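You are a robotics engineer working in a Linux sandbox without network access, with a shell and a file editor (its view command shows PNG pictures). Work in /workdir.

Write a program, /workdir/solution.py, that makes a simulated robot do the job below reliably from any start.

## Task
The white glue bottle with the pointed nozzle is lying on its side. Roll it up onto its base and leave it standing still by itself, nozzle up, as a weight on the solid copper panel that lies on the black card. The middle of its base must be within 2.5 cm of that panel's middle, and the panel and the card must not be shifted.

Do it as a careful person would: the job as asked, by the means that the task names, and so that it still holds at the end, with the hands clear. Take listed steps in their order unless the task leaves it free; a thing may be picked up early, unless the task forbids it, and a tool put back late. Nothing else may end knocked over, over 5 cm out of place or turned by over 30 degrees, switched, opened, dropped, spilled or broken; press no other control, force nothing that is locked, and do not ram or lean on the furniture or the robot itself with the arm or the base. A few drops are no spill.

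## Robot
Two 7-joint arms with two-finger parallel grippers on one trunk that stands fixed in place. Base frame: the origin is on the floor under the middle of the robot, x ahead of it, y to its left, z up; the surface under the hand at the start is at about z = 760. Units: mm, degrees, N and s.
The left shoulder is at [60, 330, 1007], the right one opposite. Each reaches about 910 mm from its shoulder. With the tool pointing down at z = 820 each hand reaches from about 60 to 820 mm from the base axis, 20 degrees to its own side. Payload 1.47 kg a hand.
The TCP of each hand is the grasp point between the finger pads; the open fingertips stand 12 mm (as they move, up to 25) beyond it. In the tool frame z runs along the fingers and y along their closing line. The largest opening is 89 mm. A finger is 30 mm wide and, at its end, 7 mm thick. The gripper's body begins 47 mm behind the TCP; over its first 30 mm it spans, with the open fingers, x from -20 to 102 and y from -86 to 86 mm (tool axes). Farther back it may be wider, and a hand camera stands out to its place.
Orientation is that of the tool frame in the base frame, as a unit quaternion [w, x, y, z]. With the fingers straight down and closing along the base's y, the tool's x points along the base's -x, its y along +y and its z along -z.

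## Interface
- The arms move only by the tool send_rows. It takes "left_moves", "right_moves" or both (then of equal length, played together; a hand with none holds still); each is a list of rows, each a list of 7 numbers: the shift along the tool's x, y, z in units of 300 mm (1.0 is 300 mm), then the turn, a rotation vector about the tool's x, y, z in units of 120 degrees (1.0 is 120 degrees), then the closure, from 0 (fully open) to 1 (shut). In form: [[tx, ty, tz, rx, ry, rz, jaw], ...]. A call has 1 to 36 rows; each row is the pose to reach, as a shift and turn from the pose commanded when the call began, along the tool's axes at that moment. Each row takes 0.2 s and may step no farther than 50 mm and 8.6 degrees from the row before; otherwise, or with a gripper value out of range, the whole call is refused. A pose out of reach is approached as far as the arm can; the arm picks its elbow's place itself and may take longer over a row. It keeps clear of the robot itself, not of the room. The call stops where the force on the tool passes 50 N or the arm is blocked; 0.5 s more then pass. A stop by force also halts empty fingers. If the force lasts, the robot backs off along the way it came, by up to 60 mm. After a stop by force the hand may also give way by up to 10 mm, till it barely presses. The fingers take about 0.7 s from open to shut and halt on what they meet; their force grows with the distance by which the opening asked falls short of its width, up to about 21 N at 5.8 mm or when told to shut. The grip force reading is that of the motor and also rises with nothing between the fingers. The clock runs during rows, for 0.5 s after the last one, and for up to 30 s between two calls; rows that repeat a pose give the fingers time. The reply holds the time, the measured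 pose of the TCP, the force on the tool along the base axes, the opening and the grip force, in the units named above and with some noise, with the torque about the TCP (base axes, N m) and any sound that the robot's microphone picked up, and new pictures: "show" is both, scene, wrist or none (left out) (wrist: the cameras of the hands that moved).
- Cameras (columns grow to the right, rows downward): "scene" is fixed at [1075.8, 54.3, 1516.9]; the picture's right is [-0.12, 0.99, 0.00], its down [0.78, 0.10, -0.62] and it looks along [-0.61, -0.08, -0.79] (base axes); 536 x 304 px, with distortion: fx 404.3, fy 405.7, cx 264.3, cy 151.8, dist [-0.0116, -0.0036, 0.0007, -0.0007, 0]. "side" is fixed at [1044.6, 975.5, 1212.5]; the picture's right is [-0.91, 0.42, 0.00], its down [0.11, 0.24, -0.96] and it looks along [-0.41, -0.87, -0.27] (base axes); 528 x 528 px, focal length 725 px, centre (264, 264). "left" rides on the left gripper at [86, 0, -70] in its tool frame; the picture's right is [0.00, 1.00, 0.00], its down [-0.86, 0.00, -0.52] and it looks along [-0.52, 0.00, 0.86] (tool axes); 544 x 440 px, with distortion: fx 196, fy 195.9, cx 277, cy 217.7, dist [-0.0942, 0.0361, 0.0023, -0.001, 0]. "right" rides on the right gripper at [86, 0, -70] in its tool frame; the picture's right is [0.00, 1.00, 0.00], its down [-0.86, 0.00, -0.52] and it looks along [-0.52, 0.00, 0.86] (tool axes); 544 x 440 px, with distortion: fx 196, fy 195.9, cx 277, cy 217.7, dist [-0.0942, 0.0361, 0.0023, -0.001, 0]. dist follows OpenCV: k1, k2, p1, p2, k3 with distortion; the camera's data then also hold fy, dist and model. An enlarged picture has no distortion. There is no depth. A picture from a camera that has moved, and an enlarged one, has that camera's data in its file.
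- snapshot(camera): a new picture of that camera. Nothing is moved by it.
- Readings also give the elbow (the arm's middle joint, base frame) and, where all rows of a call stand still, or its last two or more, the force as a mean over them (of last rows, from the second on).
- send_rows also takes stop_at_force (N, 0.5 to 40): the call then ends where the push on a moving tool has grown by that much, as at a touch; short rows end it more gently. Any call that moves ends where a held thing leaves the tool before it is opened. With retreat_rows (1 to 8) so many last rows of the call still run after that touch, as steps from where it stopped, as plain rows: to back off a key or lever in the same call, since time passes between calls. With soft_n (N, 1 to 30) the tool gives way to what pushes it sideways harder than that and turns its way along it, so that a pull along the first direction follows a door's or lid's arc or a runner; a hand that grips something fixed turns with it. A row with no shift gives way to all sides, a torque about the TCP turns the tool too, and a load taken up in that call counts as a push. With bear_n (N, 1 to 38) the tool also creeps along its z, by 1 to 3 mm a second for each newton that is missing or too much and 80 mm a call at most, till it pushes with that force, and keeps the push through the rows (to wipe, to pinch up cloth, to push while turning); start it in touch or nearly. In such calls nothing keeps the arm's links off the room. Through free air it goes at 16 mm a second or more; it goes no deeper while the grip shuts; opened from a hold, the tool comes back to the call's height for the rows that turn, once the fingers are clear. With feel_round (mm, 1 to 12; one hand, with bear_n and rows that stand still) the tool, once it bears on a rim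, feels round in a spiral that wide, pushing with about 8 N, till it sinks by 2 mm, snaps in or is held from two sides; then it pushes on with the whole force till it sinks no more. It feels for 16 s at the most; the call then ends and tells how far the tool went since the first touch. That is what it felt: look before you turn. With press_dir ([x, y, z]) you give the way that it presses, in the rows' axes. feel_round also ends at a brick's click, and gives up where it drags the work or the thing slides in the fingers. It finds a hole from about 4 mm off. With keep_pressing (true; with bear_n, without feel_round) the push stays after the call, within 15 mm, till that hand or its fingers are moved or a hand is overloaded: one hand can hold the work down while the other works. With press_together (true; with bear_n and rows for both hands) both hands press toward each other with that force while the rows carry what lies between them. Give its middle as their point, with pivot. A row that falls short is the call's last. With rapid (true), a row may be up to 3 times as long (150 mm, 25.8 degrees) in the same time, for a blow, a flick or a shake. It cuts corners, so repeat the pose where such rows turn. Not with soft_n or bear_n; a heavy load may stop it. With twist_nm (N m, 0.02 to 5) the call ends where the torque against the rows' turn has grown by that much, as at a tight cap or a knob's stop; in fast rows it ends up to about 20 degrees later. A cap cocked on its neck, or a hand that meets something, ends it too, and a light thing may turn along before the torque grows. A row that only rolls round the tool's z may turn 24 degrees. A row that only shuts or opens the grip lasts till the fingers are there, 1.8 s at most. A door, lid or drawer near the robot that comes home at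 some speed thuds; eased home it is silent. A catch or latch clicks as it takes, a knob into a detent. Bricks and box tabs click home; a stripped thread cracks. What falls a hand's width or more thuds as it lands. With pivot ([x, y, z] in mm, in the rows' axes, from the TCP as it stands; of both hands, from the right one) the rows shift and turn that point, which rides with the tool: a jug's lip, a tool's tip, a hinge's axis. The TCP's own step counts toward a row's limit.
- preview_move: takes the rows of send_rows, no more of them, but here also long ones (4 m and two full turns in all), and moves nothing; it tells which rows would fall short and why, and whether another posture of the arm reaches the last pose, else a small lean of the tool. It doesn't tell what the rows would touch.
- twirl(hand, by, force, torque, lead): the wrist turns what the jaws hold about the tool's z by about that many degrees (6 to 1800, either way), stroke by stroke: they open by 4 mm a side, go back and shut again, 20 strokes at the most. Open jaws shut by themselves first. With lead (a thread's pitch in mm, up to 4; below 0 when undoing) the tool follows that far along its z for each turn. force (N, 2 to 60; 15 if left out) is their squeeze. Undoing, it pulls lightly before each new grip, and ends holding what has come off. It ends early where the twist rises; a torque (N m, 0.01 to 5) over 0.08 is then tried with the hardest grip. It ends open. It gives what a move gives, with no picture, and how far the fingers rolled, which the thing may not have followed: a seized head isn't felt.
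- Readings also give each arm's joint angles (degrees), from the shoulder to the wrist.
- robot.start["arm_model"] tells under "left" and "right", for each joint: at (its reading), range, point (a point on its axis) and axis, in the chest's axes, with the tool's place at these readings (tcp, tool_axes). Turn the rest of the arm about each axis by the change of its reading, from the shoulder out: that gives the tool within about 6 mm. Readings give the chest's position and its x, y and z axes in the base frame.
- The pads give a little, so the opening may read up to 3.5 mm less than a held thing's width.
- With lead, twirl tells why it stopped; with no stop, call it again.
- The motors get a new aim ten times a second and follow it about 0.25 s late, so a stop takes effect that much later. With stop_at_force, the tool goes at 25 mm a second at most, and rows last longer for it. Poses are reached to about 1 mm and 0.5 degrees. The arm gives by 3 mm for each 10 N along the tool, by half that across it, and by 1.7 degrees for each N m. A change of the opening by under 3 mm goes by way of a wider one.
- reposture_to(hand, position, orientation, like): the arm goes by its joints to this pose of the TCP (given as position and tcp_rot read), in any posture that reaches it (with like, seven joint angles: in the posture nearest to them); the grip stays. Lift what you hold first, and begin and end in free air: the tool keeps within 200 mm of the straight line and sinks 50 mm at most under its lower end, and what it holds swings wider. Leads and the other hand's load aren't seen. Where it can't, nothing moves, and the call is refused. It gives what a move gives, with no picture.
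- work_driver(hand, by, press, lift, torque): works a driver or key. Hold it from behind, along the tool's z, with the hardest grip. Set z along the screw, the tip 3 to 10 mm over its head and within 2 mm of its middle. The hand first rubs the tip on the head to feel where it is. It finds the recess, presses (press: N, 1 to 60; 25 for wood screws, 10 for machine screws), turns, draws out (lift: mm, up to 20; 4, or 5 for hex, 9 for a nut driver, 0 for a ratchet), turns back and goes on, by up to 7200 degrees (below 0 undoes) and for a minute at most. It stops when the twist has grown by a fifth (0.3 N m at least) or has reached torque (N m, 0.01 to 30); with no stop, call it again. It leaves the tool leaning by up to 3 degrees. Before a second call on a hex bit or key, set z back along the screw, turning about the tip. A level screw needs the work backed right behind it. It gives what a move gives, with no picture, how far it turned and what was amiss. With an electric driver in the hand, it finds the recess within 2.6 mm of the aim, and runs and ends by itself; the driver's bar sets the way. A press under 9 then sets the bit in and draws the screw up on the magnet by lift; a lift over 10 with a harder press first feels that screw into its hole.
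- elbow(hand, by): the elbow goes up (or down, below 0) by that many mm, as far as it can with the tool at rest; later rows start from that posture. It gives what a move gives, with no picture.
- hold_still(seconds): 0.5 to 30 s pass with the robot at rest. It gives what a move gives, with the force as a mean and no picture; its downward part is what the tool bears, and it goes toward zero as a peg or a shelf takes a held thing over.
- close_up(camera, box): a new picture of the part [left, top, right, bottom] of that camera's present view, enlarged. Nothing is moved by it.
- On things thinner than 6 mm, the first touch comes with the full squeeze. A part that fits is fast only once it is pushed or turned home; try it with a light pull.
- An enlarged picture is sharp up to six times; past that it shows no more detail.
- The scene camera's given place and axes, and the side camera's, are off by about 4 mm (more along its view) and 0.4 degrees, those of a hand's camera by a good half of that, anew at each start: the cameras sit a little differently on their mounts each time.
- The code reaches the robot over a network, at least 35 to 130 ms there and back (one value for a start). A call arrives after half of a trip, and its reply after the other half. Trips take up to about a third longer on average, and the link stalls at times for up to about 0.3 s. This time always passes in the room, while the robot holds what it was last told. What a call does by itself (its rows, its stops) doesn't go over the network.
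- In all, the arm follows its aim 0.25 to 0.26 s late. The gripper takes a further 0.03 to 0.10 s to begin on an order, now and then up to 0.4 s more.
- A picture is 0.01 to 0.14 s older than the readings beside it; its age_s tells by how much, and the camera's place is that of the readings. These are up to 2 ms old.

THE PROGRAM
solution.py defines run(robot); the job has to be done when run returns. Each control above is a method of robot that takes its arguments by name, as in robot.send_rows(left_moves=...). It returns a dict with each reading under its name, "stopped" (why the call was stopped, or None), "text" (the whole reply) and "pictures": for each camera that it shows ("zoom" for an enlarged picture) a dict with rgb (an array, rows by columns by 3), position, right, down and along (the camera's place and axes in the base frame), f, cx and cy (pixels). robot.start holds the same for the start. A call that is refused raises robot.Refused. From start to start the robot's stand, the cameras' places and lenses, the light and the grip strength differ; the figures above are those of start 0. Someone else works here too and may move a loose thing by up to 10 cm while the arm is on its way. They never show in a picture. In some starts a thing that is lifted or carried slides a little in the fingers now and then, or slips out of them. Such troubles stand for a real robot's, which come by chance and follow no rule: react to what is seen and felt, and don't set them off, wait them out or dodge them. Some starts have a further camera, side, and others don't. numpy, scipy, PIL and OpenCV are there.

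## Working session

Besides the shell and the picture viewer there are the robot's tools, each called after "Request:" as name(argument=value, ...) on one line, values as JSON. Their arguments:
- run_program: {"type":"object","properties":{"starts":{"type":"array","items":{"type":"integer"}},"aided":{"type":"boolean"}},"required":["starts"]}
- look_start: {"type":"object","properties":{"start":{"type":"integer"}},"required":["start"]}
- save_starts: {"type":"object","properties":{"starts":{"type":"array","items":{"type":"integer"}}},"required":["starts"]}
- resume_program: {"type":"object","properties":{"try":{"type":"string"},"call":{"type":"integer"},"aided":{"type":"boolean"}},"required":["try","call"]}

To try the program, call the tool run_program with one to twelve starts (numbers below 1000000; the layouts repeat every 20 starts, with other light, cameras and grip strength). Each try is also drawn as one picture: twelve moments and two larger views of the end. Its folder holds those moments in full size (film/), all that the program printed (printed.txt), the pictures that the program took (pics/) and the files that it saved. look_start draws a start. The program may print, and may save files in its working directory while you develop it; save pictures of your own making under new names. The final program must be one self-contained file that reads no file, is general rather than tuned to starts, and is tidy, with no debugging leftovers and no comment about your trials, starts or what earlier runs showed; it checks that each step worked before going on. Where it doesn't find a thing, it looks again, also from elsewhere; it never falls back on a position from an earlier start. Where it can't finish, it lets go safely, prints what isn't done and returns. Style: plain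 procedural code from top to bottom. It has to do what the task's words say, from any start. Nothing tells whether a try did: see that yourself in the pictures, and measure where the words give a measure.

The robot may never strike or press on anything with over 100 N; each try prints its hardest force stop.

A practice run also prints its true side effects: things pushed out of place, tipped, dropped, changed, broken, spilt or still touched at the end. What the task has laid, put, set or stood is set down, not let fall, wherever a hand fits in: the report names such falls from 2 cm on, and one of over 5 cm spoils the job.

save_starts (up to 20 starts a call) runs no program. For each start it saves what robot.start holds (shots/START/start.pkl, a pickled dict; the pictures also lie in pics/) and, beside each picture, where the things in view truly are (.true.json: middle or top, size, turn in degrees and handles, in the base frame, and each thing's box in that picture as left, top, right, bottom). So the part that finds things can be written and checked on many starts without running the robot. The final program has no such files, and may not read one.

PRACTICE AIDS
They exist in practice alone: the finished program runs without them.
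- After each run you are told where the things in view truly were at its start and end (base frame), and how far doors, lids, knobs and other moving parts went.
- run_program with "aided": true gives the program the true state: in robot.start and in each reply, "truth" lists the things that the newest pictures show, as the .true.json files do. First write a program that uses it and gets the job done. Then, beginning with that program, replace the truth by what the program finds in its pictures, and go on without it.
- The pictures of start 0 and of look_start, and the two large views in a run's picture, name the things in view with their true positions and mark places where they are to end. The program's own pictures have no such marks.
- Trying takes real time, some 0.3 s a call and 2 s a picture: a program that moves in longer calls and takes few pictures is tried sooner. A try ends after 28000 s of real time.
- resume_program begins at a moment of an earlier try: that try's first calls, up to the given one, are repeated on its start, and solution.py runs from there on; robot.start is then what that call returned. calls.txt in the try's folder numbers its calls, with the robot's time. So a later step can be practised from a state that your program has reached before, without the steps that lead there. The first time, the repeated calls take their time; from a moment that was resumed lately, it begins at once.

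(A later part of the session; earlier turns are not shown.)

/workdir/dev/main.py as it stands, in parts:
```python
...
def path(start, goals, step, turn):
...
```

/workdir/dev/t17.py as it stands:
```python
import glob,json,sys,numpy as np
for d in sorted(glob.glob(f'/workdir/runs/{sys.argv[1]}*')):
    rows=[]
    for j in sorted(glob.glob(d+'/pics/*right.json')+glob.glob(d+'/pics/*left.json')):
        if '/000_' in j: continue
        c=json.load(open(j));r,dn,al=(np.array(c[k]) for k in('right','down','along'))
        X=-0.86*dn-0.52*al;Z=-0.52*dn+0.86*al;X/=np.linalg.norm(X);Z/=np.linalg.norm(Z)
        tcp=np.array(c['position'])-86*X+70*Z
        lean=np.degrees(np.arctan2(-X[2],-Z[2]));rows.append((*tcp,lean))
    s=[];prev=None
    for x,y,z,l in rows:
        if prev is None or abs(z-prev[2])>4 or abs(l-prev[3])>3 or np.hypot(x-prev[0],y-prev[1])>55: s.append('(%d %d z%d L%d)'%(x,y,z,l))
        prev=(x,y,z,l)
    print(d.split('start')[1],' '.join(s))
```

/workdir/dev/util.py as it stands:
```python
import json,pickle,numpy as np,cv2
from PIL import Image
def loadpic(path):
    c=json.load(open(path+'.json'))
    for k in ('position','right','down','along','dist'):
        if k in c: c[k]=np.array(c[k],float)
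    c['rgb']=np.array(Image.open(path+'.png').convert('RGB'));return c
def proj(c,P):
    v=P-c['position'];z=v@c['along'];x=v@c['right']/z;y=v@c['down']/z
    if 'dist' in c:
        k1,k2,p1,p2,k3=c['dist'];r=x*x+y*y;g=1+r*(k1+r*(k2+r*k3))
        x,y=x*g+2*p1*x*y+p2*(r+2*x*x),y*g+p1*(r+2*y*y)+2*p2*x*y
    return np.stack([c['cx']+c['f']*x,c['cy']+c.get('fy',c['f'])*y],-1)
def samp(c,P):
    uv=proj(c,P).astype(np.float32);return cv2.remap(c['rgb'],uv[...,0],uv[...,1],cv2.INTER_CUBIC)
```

```bash
cd /workdir/dev; cmp /workdir/solution.py /workdir/dev/main.py && echo same; python3 t17.py 013 2>&1 | cut -c1-260 | head -120
```

```text
same
5311 (492 -120 z934 L19) (789 -159 z829 L19) (792 -145 z835 L10) (478 -119 z868 L9) (505 -125 z830 L-45) (505 -125 z790 L-45) (479 -123 z820 L-13) (497 -125 z894 L-13) (493 -125 z830 L-44) (494 -126 z791 L-45) (469 -124 z820 L-12) (432 -123 z831 L19) (405 -120
5312 (492 -119 z934 L20) (730 -151 z828 L9) (446 -134 z864 L9) (477 -138 z832 L-44) (473 -136 z792 L-45) (447 -134 z819 L-12) (412 -130 z829 L18) (384 -128 z820 L44) (331 -124 z871 L44) (606 74 z935 L19) (353 -122 z872 L39) (394 -129 z815 L40) (394 -129 z834 L
5313 (493 -120 z934 L19) (790 -185 z830 L10) (478 -117 z863 L10) (508 -122 z830 L-44) (504 -123 z791 L-44) (478 -121 z820 L-12) (444 -117 z830 L18) (414 -113 z820 L45) (361 -110 z871 L45) (643 25 z936 L20) (377 -113 z871 L40) (425 -117 z816 L40) (425 -118 z837
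5314 (490 -118 z934 L19) (793 -149 z830 L20) (791 -142 z834 L10) (479 -117 z864 L10) (506 -122 z831 L-45) (506 -120 z791 L-44) (480 -118 z819 L-12) (445 -114 z829 L18) (416 -112 z823 L45) (364 -105 z870 L45) (627 43 z935 L19) (378 -111 z871 L40) (425 -110 z816
5315 (491 -119 z933 L19) (785 -136 z832 L20) (756 -101 z830 L9) (478 -118 z864 L10) (509 -119 z830 L-44) (502 -119 z791 L-45) (477 -119 z818 L-13) (443 -115 z827 L18) (416 -113 z818 L44) (363 -111 z869 L44) (625 49 z935 L20) (378 -112 z874 L40) (426 -114 z816 
5317 (494 -118 z936 L20) (790 -150 z830 L20) (792 -141 z834 L10) (479 -116 z868 L10) (511 -117 z831 L-45) (508 -116 z791 L-44) (484 -116 z819 L-13) (448 -113 z828 L18) (419 -112 z821 L45) (366 -107 z870 L45) (626 44 z936 L19) (383 -112 z871 L40) (427 -110 z815
5318 (492 -119 z935 L19) (781 -148 z831 L20) (789 -141 z835 L9) (477 -118 z864 L10) (509 -120 z830 L-44) (486 -63 z832 L9) (478 -117 z864 L9) (509 -119 z831 L-44) (508 -120 z791 L-44) (483 -117 z819 L-12) (449 -114 z829 L19) (420 -112 z821 L45) (366 -108 z869 
5319 (492 -118 z934 L20) (788 -146 z831 L19) (794 -141 z832 L9) (478 -118 z864 L9) (512 -119 z830 L-44) (458 -173 z830 L9) (478 -117 z865 L9) (511 -119 z829 L-45) (508 -118 z791 L-44) (483 -117 z820 L-12) (448 -115 z828 L18) (419 -115 z821 L45) (367 -111 z871 
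77720 (490 -120 z936 L20) (748 -135 z830 L10) (677 -123 z834 L9) (447 -133 z863 L10) (478 -135 z831 L-44) (477 -134 z791 L-44) (450 -133 z820 L-12) (414 -131 z830 L19) (386 -130 z823 L45) (333 -128 z874 L45) (608 73 z935 L20) (348 -128 z873 L40) (395 -129 z815
77721 (489 -119 z935 L19) (790 -190 z831 L10) (478 -120 z867 L10) (510 -122 z832 L-45) (507 -123 z791 L-44) (483 -122 z818 L-13) (447 -120 z827 L18) (419 -118 z820 L45) (366 -113 z868 L45) (643 20 z934 L19) (380 -117 z872 L40) (428 -119 z816 L39) (427 -119 z83
77723 (492 -117 z938 L20) (738 -140 z827 L9) (746 -143 z832 L9) (447 -135 z863 L9) (478 -135 z830 L-45) (475 -138 z791 L-44) (449 -134 z820 L-13) (415 -133 z828 L18) (397 -131 z828 L34) (394 -130 z833 L35) (351 -128 z889 L35) (610 72 z935 L20) (373 -130 z873 L
77724 (493 -121 z936 L20) (793 -191 z831 L10) (478 -117 z864 L9) (506 -123 z831 L-45) (499 -120 z791 L-45) (476 -119 z817 L-13) (443 -115 z825 L18) (416 -113 z816 L44) (362 -110 z863 L44) (644 19 z936 L20) (375 -112 z873 L39) (425 -117 z817 L39) (424 -117 z838
```

```bash
cd /workdir/dev; python3 t16.py 013 2>&1 | head -40; ls /workdir/runs | grep '^013'; for s in 5311 5318 5319; do echo == $s; cat /workdir/runs/013_start$s/printed.txt; done
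```

```text
5311 panel/card change dx dy dyaw [ 0.4 -0.3 -0.5 -0.1 -0.2 -0.2] previews 10
5312 panel/card change dx dy dyaw [-1.  -0.4 -0.5 -0.7 -0.3 -0.3] previews 7
5313 panel/card change dx dy dyaw [-0.6  0.2 -0.4 -0.4  0.1 -0.2] previews 7
5314 panel/card change dx dy dyaw [-0.1 -0.4 -0.2 -0.1 -0.3 -0.2] previews 8
5315 panel/card change dx dy dyaw [-1.7  0.  -0.2 -1.3 -0.3 -0.1] previews 8
5317 panel/card change dx dy dyaw [-0.4  0.   0.2 -0.7  0.1 -0.4] previews 8
5318 panel/card change dx dy dyaw [-0.5  0.1 -0.  -0.3  0.  -0.3] previews 11
5319 panel/card change dx dy dyaw [0.1 0.1 0.1 0.3 0.1 0.1] previews 12
77720 panel/card change dx dy dyaw [-0.4 -0.1 -0.3 -0.2 -0.1 -0. ] previews 7
77721 panel/card change dx dy dyaw [-1.  -0.8 -0.  -0.7 -0.5 -0.1] previews 6
77723 panel/card change dx dy dyaw [-0.5 -0.5 -0.7 -0.1  0.1 -0.2] previews 7
77724 panel/card change dx dy dyaw [ 0.1  0.3 -0.1  0.6  0.5 -0.2] previews 6
013_start5311
013_start5312
013_start5313
013_start5314
013_start5315
013_start5317
013_start5318
013_start5319
013_start77720
013_start77721
013_start77723
013_start77724
== 5311
The glue bottle stands on the copper panel.
== 5318
The glue bottle stands on the copper panel.
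== 5319
The glue bottle stands on the copper panel.
```

```bash
cd /workdir/dev; python3 t17.py 013 2>&1 | grep -E '^(5311|5318|5319|77723|5315|77720)'; ls /workdir/runs/013_start5311 /workdir/runs/013_start5311/film; ls /workdir/runs/013_start5311/pics | grep png | head -80
```

```text
5311 (492 -120 z934 L19) (789 -159 z829 L19) (792 -145 z835 L10) (478 -119 z868 L9) (505 -125 z830 L-45) (505 -125 z790 L-45) (479 -123 z820 L-13) (497 -125 z894 L-13) (493 -125 z830 L-44) (494 -126 z791 L-45) (469 -124 z820 L-12) (432 -123 z831 L19) (405 -120 z821 L44) (352 -115 z874 L44) (625 51 z937 L19) (367 -120 z870 L40) (415 -119 z816 L39) (415 -120 z834 L39) (413 -120 z844 L40) (632 91 z888 L40) (621 48 z936 L19)
5315 (491 -119 z933 L19) (785 -136 z832 L20) (756 -101 z830 L9) (478 -118 z864 L10) (509 -119 z830 L-44) (502 -119 z791 L-45) (477 -119 z818 L-13) (443 -115 z827 L18) (416 -113 z818 L44) (363 -111 z869 L44) (625 49 z935 L20) (378 -112 z874 L40) (426 -114 z816 L40) (425 -114 z835 L39) (633 90 z878 L40) (622 52 z935 L20)
5318 (492 -119 z935 L19) (781 -148 z831 L20) (789 -141 z835 L9) (477 -118 z864 L10) (509 -120 z830 L-44) (486 -63 z832 L9) (478 -117 z864 L9) (509 -119 z831 L-44) (508 -120 z791 L-44) (483 -117 z819 L-12) (449 -114 z829 L19) (420 -112 z821 L45) (366 -108 z869 L45) (624 49 z935 L19) (381 -111 z872 L40) (427 -112 z816 L40) (427 -112 z835 L40) (628 91 z879 L40) (622 53 z935 L19)
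5319 (492 -118 z934 L20) (788 -146 z831 L19) (794 -141 z832 L9) (478 -118 z864 L9) (512 -119 z830 L-44) (458 -173 z830 L9) (478 -117 z865 L9) (511 -119 z829 L-45) (508 -118 z791 L-44) (483 -117 z820 L-12) (448 -115 z828 L18) (419 -115 z821 L45) (367 -111 z871 L45) (624 49 z935 L20) (382 -117 z872 L39) (428 -115 z816 L40) (428 -114 z835 L40) (631 90 z879 L40) (622 52 z936 L19)
77720 (490 -120 z936 L20) (748 -135 z830 L10) (677 -123 z834 L9) (447 -133 z863 L10) (478 -135 z831 L-44) (477 -134 z791 L-44) (450 -133 z820 L-12) (414 -131 z830 L19) (386 -130 z823 L45) (333 -128 z874 L45) (608 73 z935 L20) (348 -128 z873 L40) (395 -129 z815 L40) (396 -130 z834 L40) (584 89 z879 L40) (608 75 z935 L20)
77723 (492 -117 z938 L20) (738 -140 z827 L9) (746 -143 z832 L9) (447 -135 z863 L9) (478 -135 z830 L-45) (475 -138 z791 L-44) (449 -134 z820 L-13) (415 -133 z828 L18) (397 -131 z828 L34) (394 -130 z833 L35) (351 -128 z889 L35) (610 72 z935 L20) (373 -130 z873 L39) (421 -135 z815 L39) (422 -135 z834 L40) (584 87 z881 L39) (610 71 z933 L19)
/workdir/runs/013_start5311:
calls.txt
film
film.png
pics
printed.txt
solution.py

/workdir/runs/013_start5311/film:
00_0s.png
01_16s.png
02_27s.png
03_52s.png
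04_72s.png
05_83s.png
06_101s.png
07_118s.png
08_141s.png
09_166s.png
10_186s.png
11_206s.png
000_left.png
000_right.png
000_scene.png
000_side.png
003_scene.png
004_scene.png
007_right.png
011_right.png
015_right.png
032_right.png
036_right.png
044_right.png
047_right.png
051_right.png
055_right.png
064_right.png
066_right.png
069_right.png
071_right.png
077_right.png
080_right.png
083_right.png
089_right.png
092_right.png
094_right.png
096_right.png
099_right.png
101_right.png
103_right.png
106_right.png
108_right.png
110_right.png
112_right.png
114_right.png
117_right.png
119_right.png
121_right.png
123_right.png
125_right.png
127_right.png
130_right.png
132_right.png
134_right.png
136_right.png
138_right.png
140_right.png
143_right.png
145_right.png
147_right.png
153_right.png
155_right.png
158_scene.png
161_right.png
163_right.png
```

View /tmp/ends.png

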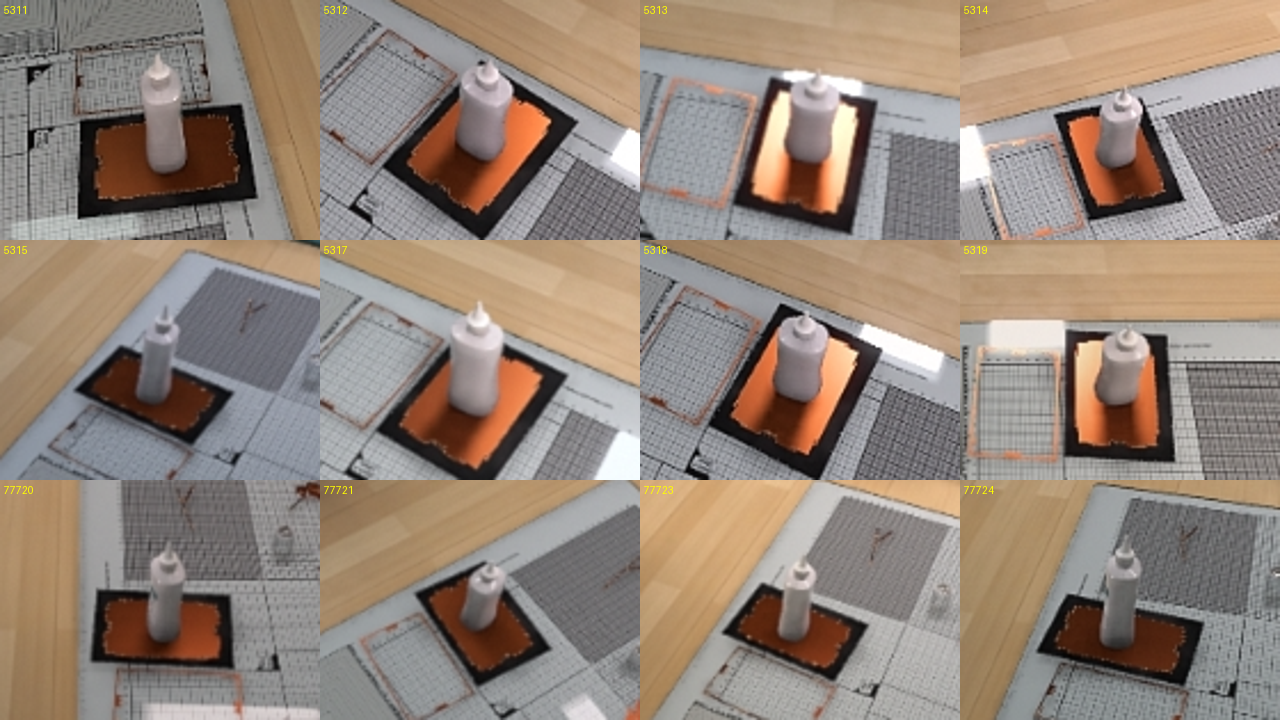

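```bash
cd /workdir/runs; for s in 5311 5318 5319; do echo == $s; cut -c1-170 013_start$s/calls.txt | sed -n '28,85p'; done
```

```text
== 5311
28 58.4 s send_rows
29 58.4 s snapshot
30 61.0 s preview_move
31 61.7 s send_rows
32 63.9 s send_rows
33 66.4 s send_rows
34 67.2 s send_rows
35 68.8 s send_rows
36 68.9 s snapshot
37 71.7 s send_rows
38 71.7 s snapshot
39 73.0 s send_rows
40 73.7 s send_rows
41 75.1 s send_rows
42 75.1 s snapshot
43 77.2 s preview_move
44 79.7 s send_rows
45 79.8 s snapshot
46 82.2 s preview_move
47 83.0 s send_rows
48 85.2 s send_rows
49 87.8 s send_rows
50 88.6 s send_rows
51 89.9 s send_rows
52 89.9 s snapshot
53 92.7 s send_rows
54 92.7 s snapshot
55 95.5 s send_rows
56 95.5 s snapshot
57 98.1 s send_rows
58 98.2 s snapshot
59 99.9 s send_rows
60 101.2 s send_rows
61 102.5 s send_rows
62 103.9 s send_rows
63 104.0 s snapshot
64 110.8 s send_rows
65 110.8 s snapshot
66 111.1 s preview_move
67 114.8 s send_rows
68 114.9 s snapshot
69 117.5 s preview_move
70 118.3 s send_rows
71 121.9 s send_rows
72 123.2 s send_rows
73 123.2 s snapshot
74 125.1 s send_rows
75 125.1 s snapshot
76 126.7 s send_rows
77 126.8 s snapshot
78 129.6 s send_rows
79 129.7 s snapshot
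80 132.4 s send_rows
81 132.4 s snapshot
82 135.1 s send_rows
83 135.2 s snapshot
84 138.0 s send_rows
85 138.0 s snapshot
== 5318
28 57.6 s send_rows
29 57.7 s snapshot
30 62.8 s preview_move
31 66.4 s send_rows
32 66.5 s snapshot
33 68.5 s preview_move
34 69.3 s send_rows
35 71.5 s send_rows
36 74.5 s send_rows
37 75.2 s send_rows
38 76.7 s send_rows
39 77.5 s send_rows
40 80.5 s send_rows
41 82.0 s send_rows
42 83.0 s send_rows
43 84.2 s send_rows
44 85.5 s send_rows
45 85.6 s snapshot
46 87.9 s preview_move
47 91.1 s send_rows
48 91.2 s snapshot
49 93.9 s preview_move
50 94.7 s send_rows
51 97.0 s send_rows
52 99.7 s send_rows
53 100.5 s send_rows
54 102.2 s send_rows
55 102.2 s snapshot
56 105.1 s send_rows
57 105.2 s snapshot
58 108.1 s send_rows
59 108.2 s snapshot
60 111.1 s send_rows
61 111.2 s snapshot
62 113.7 s send_rows
63 114.9 s send_rows
64 115.9 s send_rows
65 117.3 s send_rows
66 117.4 s snapshot
67 123.9 s send_rows
68 123.9 s snapshot
69 124.3 s preview_move
70 127.8 s send_rows
71 127.9 s snapshot
72 130.3 s preview_move
73 131.1 s send_rows
74 134.6 s send_rows
75 136.7 s send_rows
76 136.8 s snapshot
77 138.8 s send_rows
78 138.9 s snapshot
79 141.7 s send_rows
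80 141.7 s snapshot
81 144.5 s send_rows
82 144.6 s snapshot
83 147.3 s send_rows
84 147.4 s snapshot
85 150.1 s send_rows
== 5319
28 54.9 s send_rows
29 55.0 s snapshot
30 57.5 s preview_move
31 61.1 s send_rows
32 61.1 s snapshot
33 63.4 s preview_move
34 64.2 s send_rows
35 64.3 s snapshot
36 66.3 s preview_move
37 67.1 s send_rows
38 69.3 s send_rows
39 72.2 s send_rows
40 73.2 s send_rows
41 74.5 s send_rows
42 75.3 s send_rows
43 79.2 s send_rows
44 80.9 s send_rows
45 82.2 s send_rows
46 83.4 s send_rows
47 84.8 s send_rows
48 84.9 s snapshot
49 87.0 s preview_move
50 90.3 s send_rows
51 90.4 s snapshot
52 93.1 s preview_move
53 93.9 s send_rows
54 96.1 s send_rows
55 98.7 s send_rows
56 99.5 s send_rows
57 101.2 s send_rows
58 101.3 s snapshot
59 104.1 s send_rows
60 104.2 s snapshot
61 107.1 s send_rows
62 107.2 s snapshot
63 109.9 s send_rows
64 109.9 s snapshot
65 112.4 s send_rows
66 113.7 s send_rows
67 115.0 s send_rows
68 116.4 s send_rows
69 116.4 s snapshot
70 123.1 s send_rows
71 123.2 s snapshot
72 123.4 s preview_move
73 127.1 s send_rows
74 127.2 s snapshot
75 129.8 s preview_move
76 130.6 s send_rows
77 134.2 s send_rows
78 135.5 s send_rows
79 135.5 s snapshot
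80 137.4 s send_rows
81 137.5 s snapshot
82 140.3 s send_rows
83 140.4 s snapshot
84 143.3 s send_rows
85 143.4 s snapshot
```

View /workdir/runs/013_start5311/film.png

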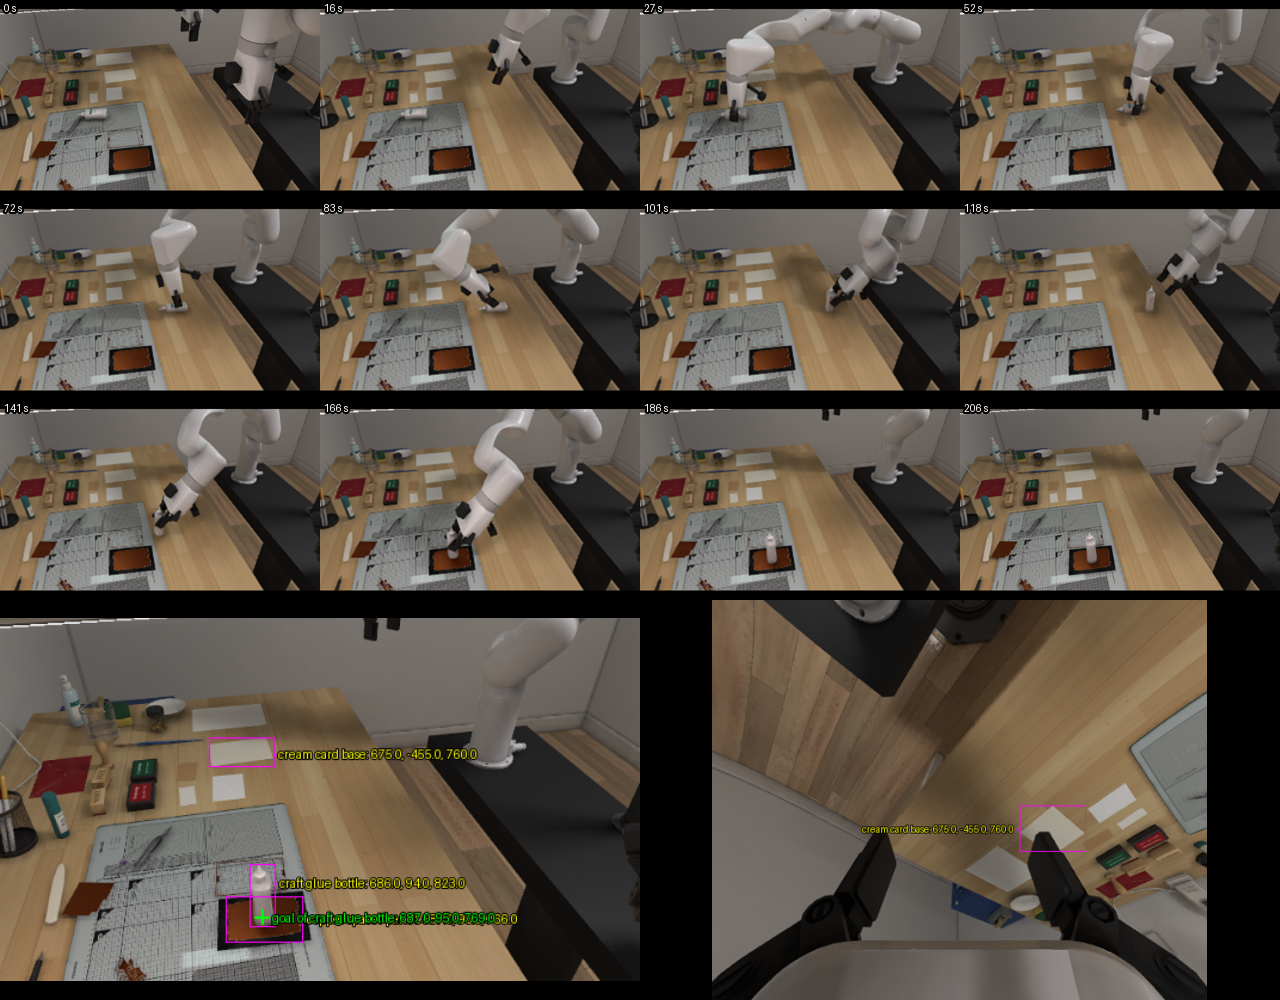

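```bash
cd /workdir/runs; python3 - <<'E'
import glob,os,json
from PIL import Image,ImageDraw
rows=[]
for s in (5311,5318,5319):
    fs=sorted(glob.glob(f'013_start{s}/pics/*_right.png'))
    fs=[f for f in fs if 28<=int(os.path.basename(f)[:3])<=70][:6]
    rows.append((s,fs))
W,H=326,264
im=Image.new('RGB',(W*6,H*3))
d=ImageDraw.Draw(im)
for i,(s,fs) in enumerate(rows):
    for j,f in enumerate(fs):
        im.paste(Image.open(f).resize((W,H)),(j*W,i*H))
        d.text((j*W+4,i*H+4),f'{s} {os.path.basename(f)[:3]}',fill=(255,255,0))
im.save('/tmp/extra.png')
E
```

```text
(no output)
```

View /tmp/extra.png

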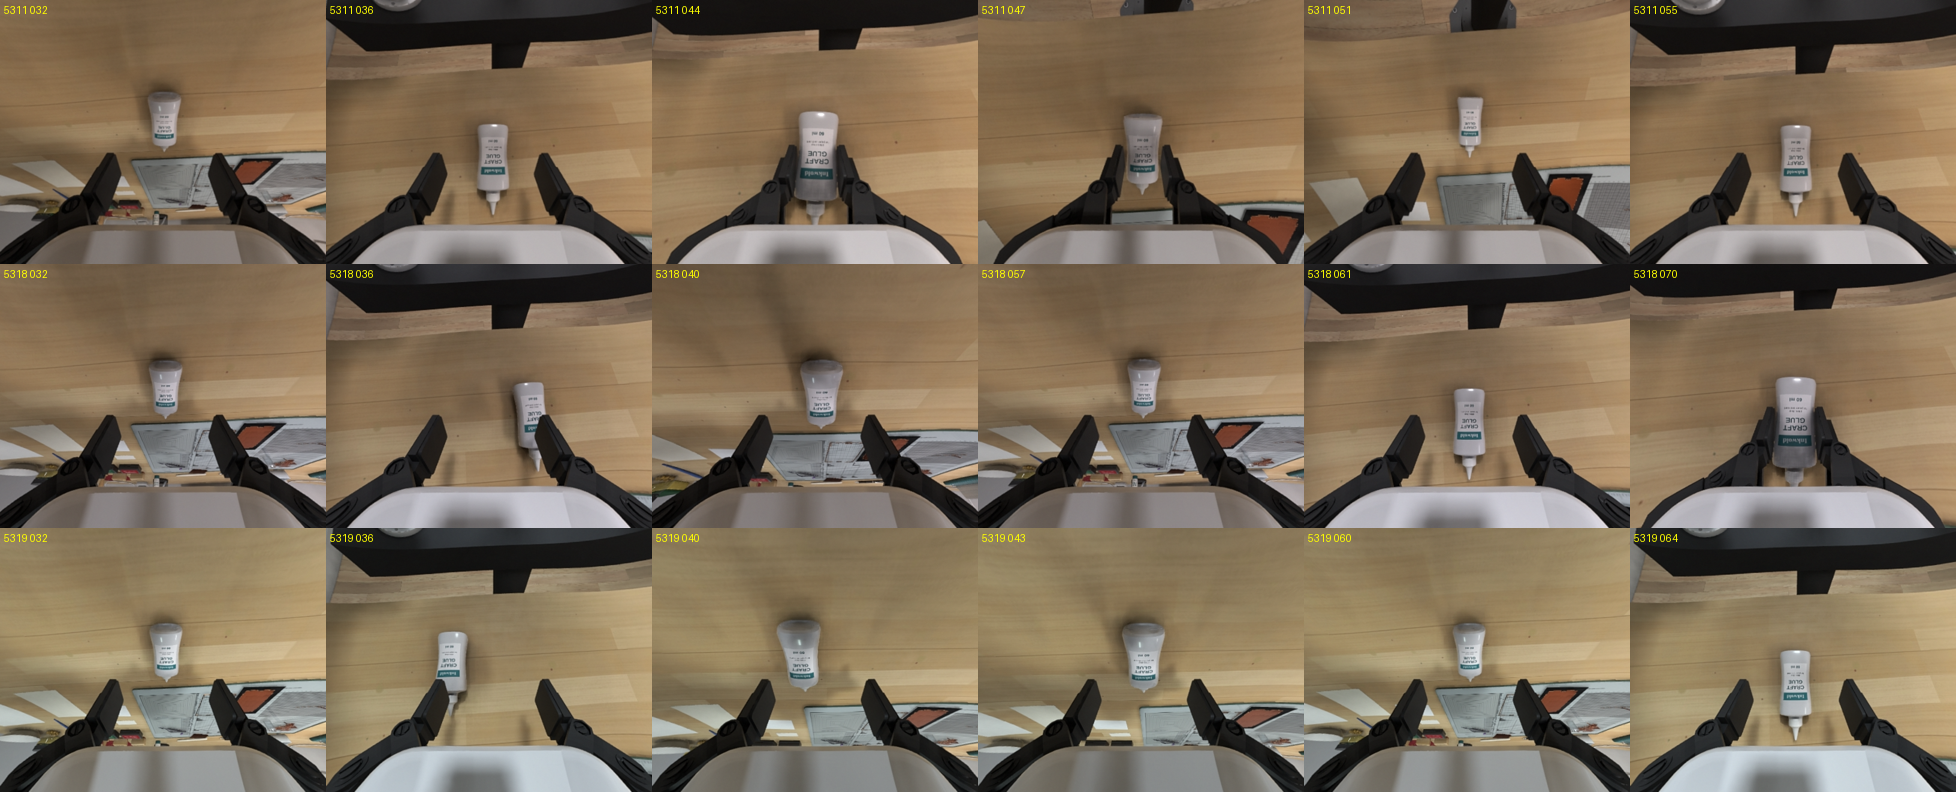

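```bash
cd /workdir/runs; python3 - <<'E'
import glob,os,json
from PIL import Image,ImageDraw
def pick(s,lo,hi,n=6):
    fs=sorted(glob.glob(f'013_start{s}/pics/*_right.png'))
    return [f for f in fs if lo<=int(os.path.basename(f)[:3])<=hi][:n]
rows=[(77723,pick(77723,40,75)),(5311,pick(5311,83,103)),(5315,pick(5315,3,20,3)+pick(77720,3,20,3))]
W,H=326,264
im=Image.new('RGB',(W*6,H*3))
d=ImageDraw.Draw(im)
for i,(s,fs) in enumerate(rows):
    for j,f in enumerate(fs):
        im.paste(Image.open(f).resize((W,H)),(j*W,i*H))
        d.text((j*W+4,i*H+4),f.split('/')[0][9:]+' '+os.path.basename(f)[:3],fill=(255,255,0))
im.save('/tmp/extra2.png')
E
cd /workdir/dev; python3 t17.py 012 | cut -c1-520
```

```text
1000 (491 -120 z938 L19) (735 -147 z829 L9) (742 -144 z833 L10) (447 -134 z866 L10) (480 -137 z831 L-45) (478 -138 z791 L-45) (452 -136 z818 L-13) (418 -135 z829 L18) (390 -131 z820 L44) (338 -128 z870 L44) (603 79 z938 L20) (353 -129 z874 L39) (402 -130 z816 L40) (401 -130 z834 L40) (583 86 z880 L40) (608 72 z935 L20)
1001 (491 -119 z935 L20) (791 -188 z835 L10) (477 -118 z865 L10) (509 -120 z831 L-45) (507 -120 z791 L-44) (483 -118 z818 L-13) (449 -117 z826 L18) (421 -115 z820 L44) (368 -112 z871 L44) (642 21 z936 L20) (382 -116 z876 L39) (431 -114 z815 L40) (432 -115 z832 L40) (634 44 z879 L40) (644 17 z933 L19)
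1002 (490 -118 z932 L19) (790 -147 z834 L20) (793 -141 z834 L10) (479 -117 z864 L10) (509 -119 z831 L-45) (510 -120 z790 L-44) (486 -118 z819 L-13) (449 -115 z828 L18) (421 -115 z821 L45) (367 -111 z873 L45) (627 48 z936 L19) (380 -113 z872 L39) (431 -114 z816 L39) (431 -114 z834 L39) (636 91 z878 L39) (623 51 z936 L19)
1003 (493 -119 z936 L19) (739 -178 z828 L10) (446 -136 z864 L10) (479 -138 z831 L-44) (472 -137 z790 L-45) (448 -137 z819 L-13) (414 -134 z825 L18) (386 -132 z820 L45) (333 -128 z870 L45) (605 77 z936 L19) (348 -132 z872 L40) (393 -132 z815 L39) (394 -132 z833 L39) (581 85 z879 L40) (607 73 z934 L19)
1004 (491 -119 z934 L20) (782 -195 z830 L9) (477 -117 z863 L10) (510 -116 z832 L-45) (503 -116 z791 L-44) (479 -114 z818 L-12) (445 -111 z827 L19) (417 -109 z820 L45) (364 -108 z870 L45) (644 20 z934 L19) (377 -109 z874 L39) (425 -109 z817 L39) (424 -110 z834 L39) (633 45 z880 L39) (642 20 z936 L20)
1005 (491 -123 z933 L19) (784 -151 z832 L20) (793 -144 z831 L9) (478 -118 z863 L9) (511 -125 z830 L-45) (506 -123 z791 L-45) (481 -120 z821 L-12) (449 -117 z826 L18) (419 -114 z821 L44) (366 -109 z870 L44) (623 48 z938 L19) (382 -116 z869 L40) (428 -117 z815 L40) (430 -116 z837 L40) (627 91 z878 L39) (625 49 z935 L20)
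1006 (493 -120 z932 L19) (743 -130 z832 L9) (445 -132 z871 L10) (481 -138 z828 L-45) (475 -134 z791 L-45) (448 -132 z819 L-13) (413 -128 z829 L19) (387 -127 z821 L44) (332 -124 z871 L44) (608 74 z934 L19) (349 -124 z873 L40) (394 -126 z817 L39) (396 -126 z835 L39) (583 89 z879 L39) (609 73 z936 L19)
1007 (496 -119 z937 L19) (783 -193 z829 L10) (477 -117 z863 L9) (508 -117 z832 L-45) (502 -118 z791 L-45) (477 -116 z817 L-13) (444 -114 z829 L18) (415 -112 z818 L45) (361 -110 z866 L44) (645 17 z938 L20) (377 -108 z872 L39) (425 -112 z815 L39) (425 -113 z835 L39) (632 46 z878 L39) (643 21 z937 L19)
1008 (493 -122 z936 L20) (778 -136 z828 L19) (725 -115 z832 L9) (477 -119 z866 L10) (505 -120 z830 L-45) (500 -121 z790 L-44) (477 -119 z818 L-13) (442 -117 z826 L18) (415 -115 z816 L45) (362 -109 z864 L45) (623 53 z936 L19) (371 -114 z874 L39) (422 -114 z814 L40) (422 -113 z835 L40) (625 88 z877 L40) (619 51 z936 L19)
1009 (491 -119 z935 L19) (726 -141 z830 L9) (447 -134 z864 L10) (480 -134 z831 L-45) (476 -132 z791 L-44) (451 -131 z820 L-12) (416 -129 z829 L19) (387 -129 z822 L45) (332 -127 z872 L45) (607 74 z934 L19) (350 -122 z871 L40) (400 -127 z816 L40) (401 -127 z835 L39) (625 84 z841 L40) (587 90 z885 L40) (607 74 z935 L20)
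1010 (489 -122 z936 L20) (785 -183 z828 L10) (730 -129 z831 L9) (476 -118 z863 L10) (507 -120 z831 L-45) (501 -120 z790 L-45) (477 -120 z818 L-13) (442 -118 z829 L19) (414 -115 z821 L44) (363 -111 z869 L44) (642 21 z938 L20) (372 -111 z870 L40) (426 -118 z814 L40) (426 -118 z834 L40) (634 45 z876 L40) (642 18 z936 L20)
1016 (489 -120 z935 L20) (776 -146 z829 L9) (477 -122 z868 L10) (508 -123 z832 L-44) (504 -124 z791 L-44) (477 -122 z819 L-12) (444 -119 z828 L19) (414 -117 z822 L44) (361 -113 z868 L44) (620 58 z938 L19) (377 -117 z872 L40) (424 -118 z815 L40) (425 -119 z837 L39) (628 90 z877 L40) (622 50 z936 L19)
```

View /tmp/extra2.png

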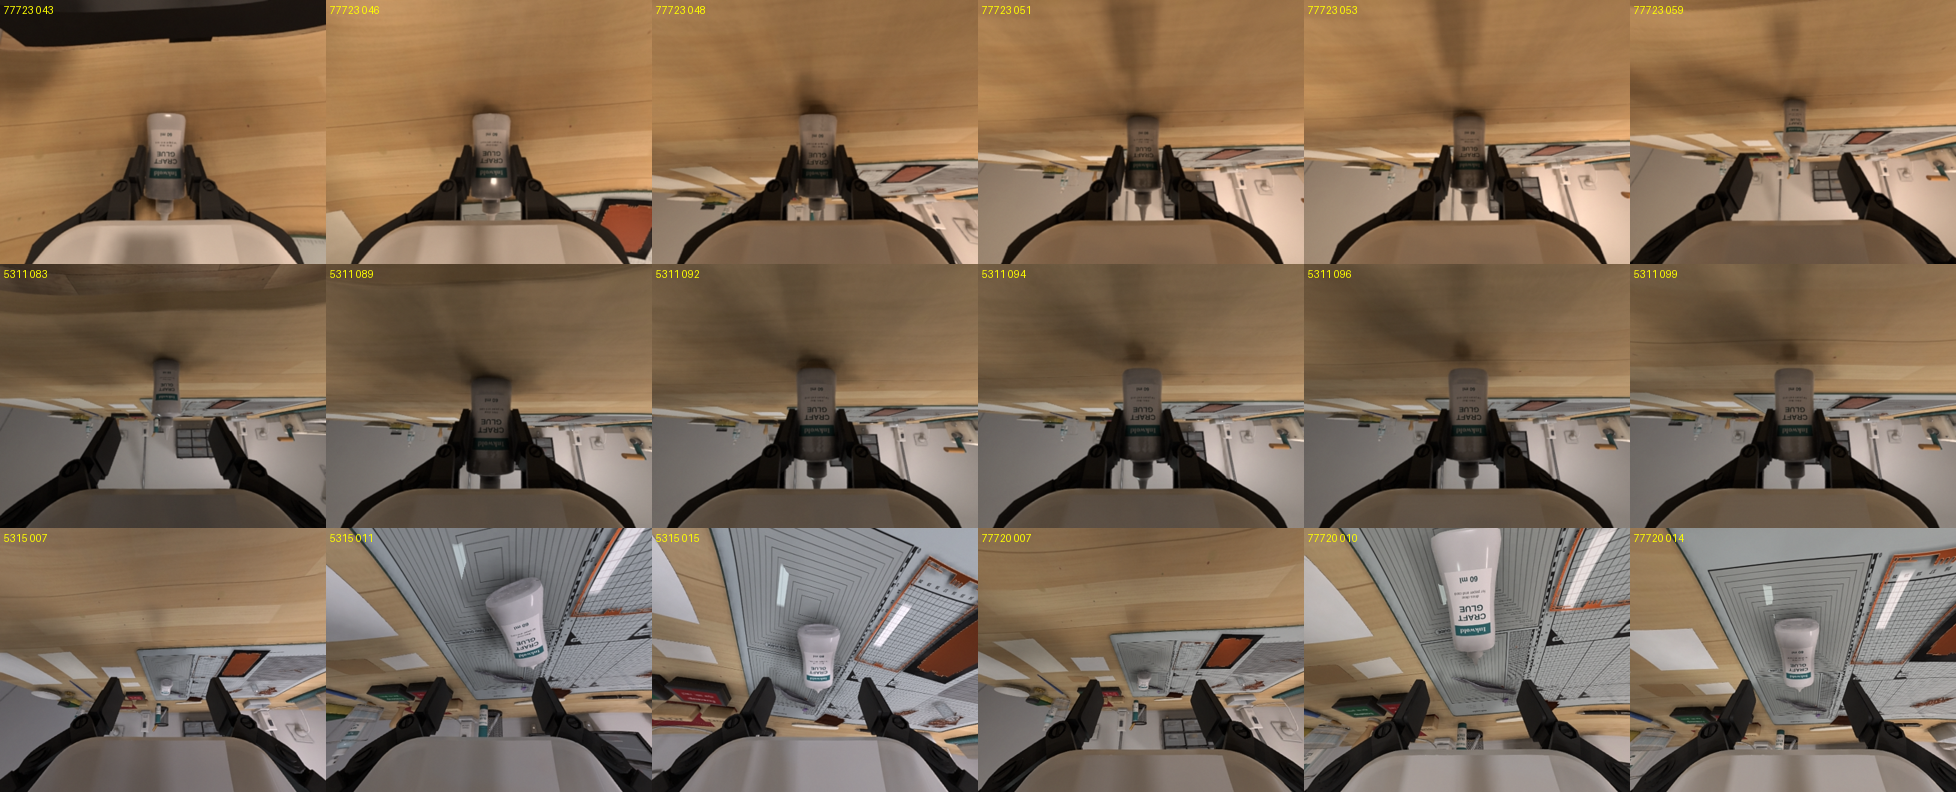

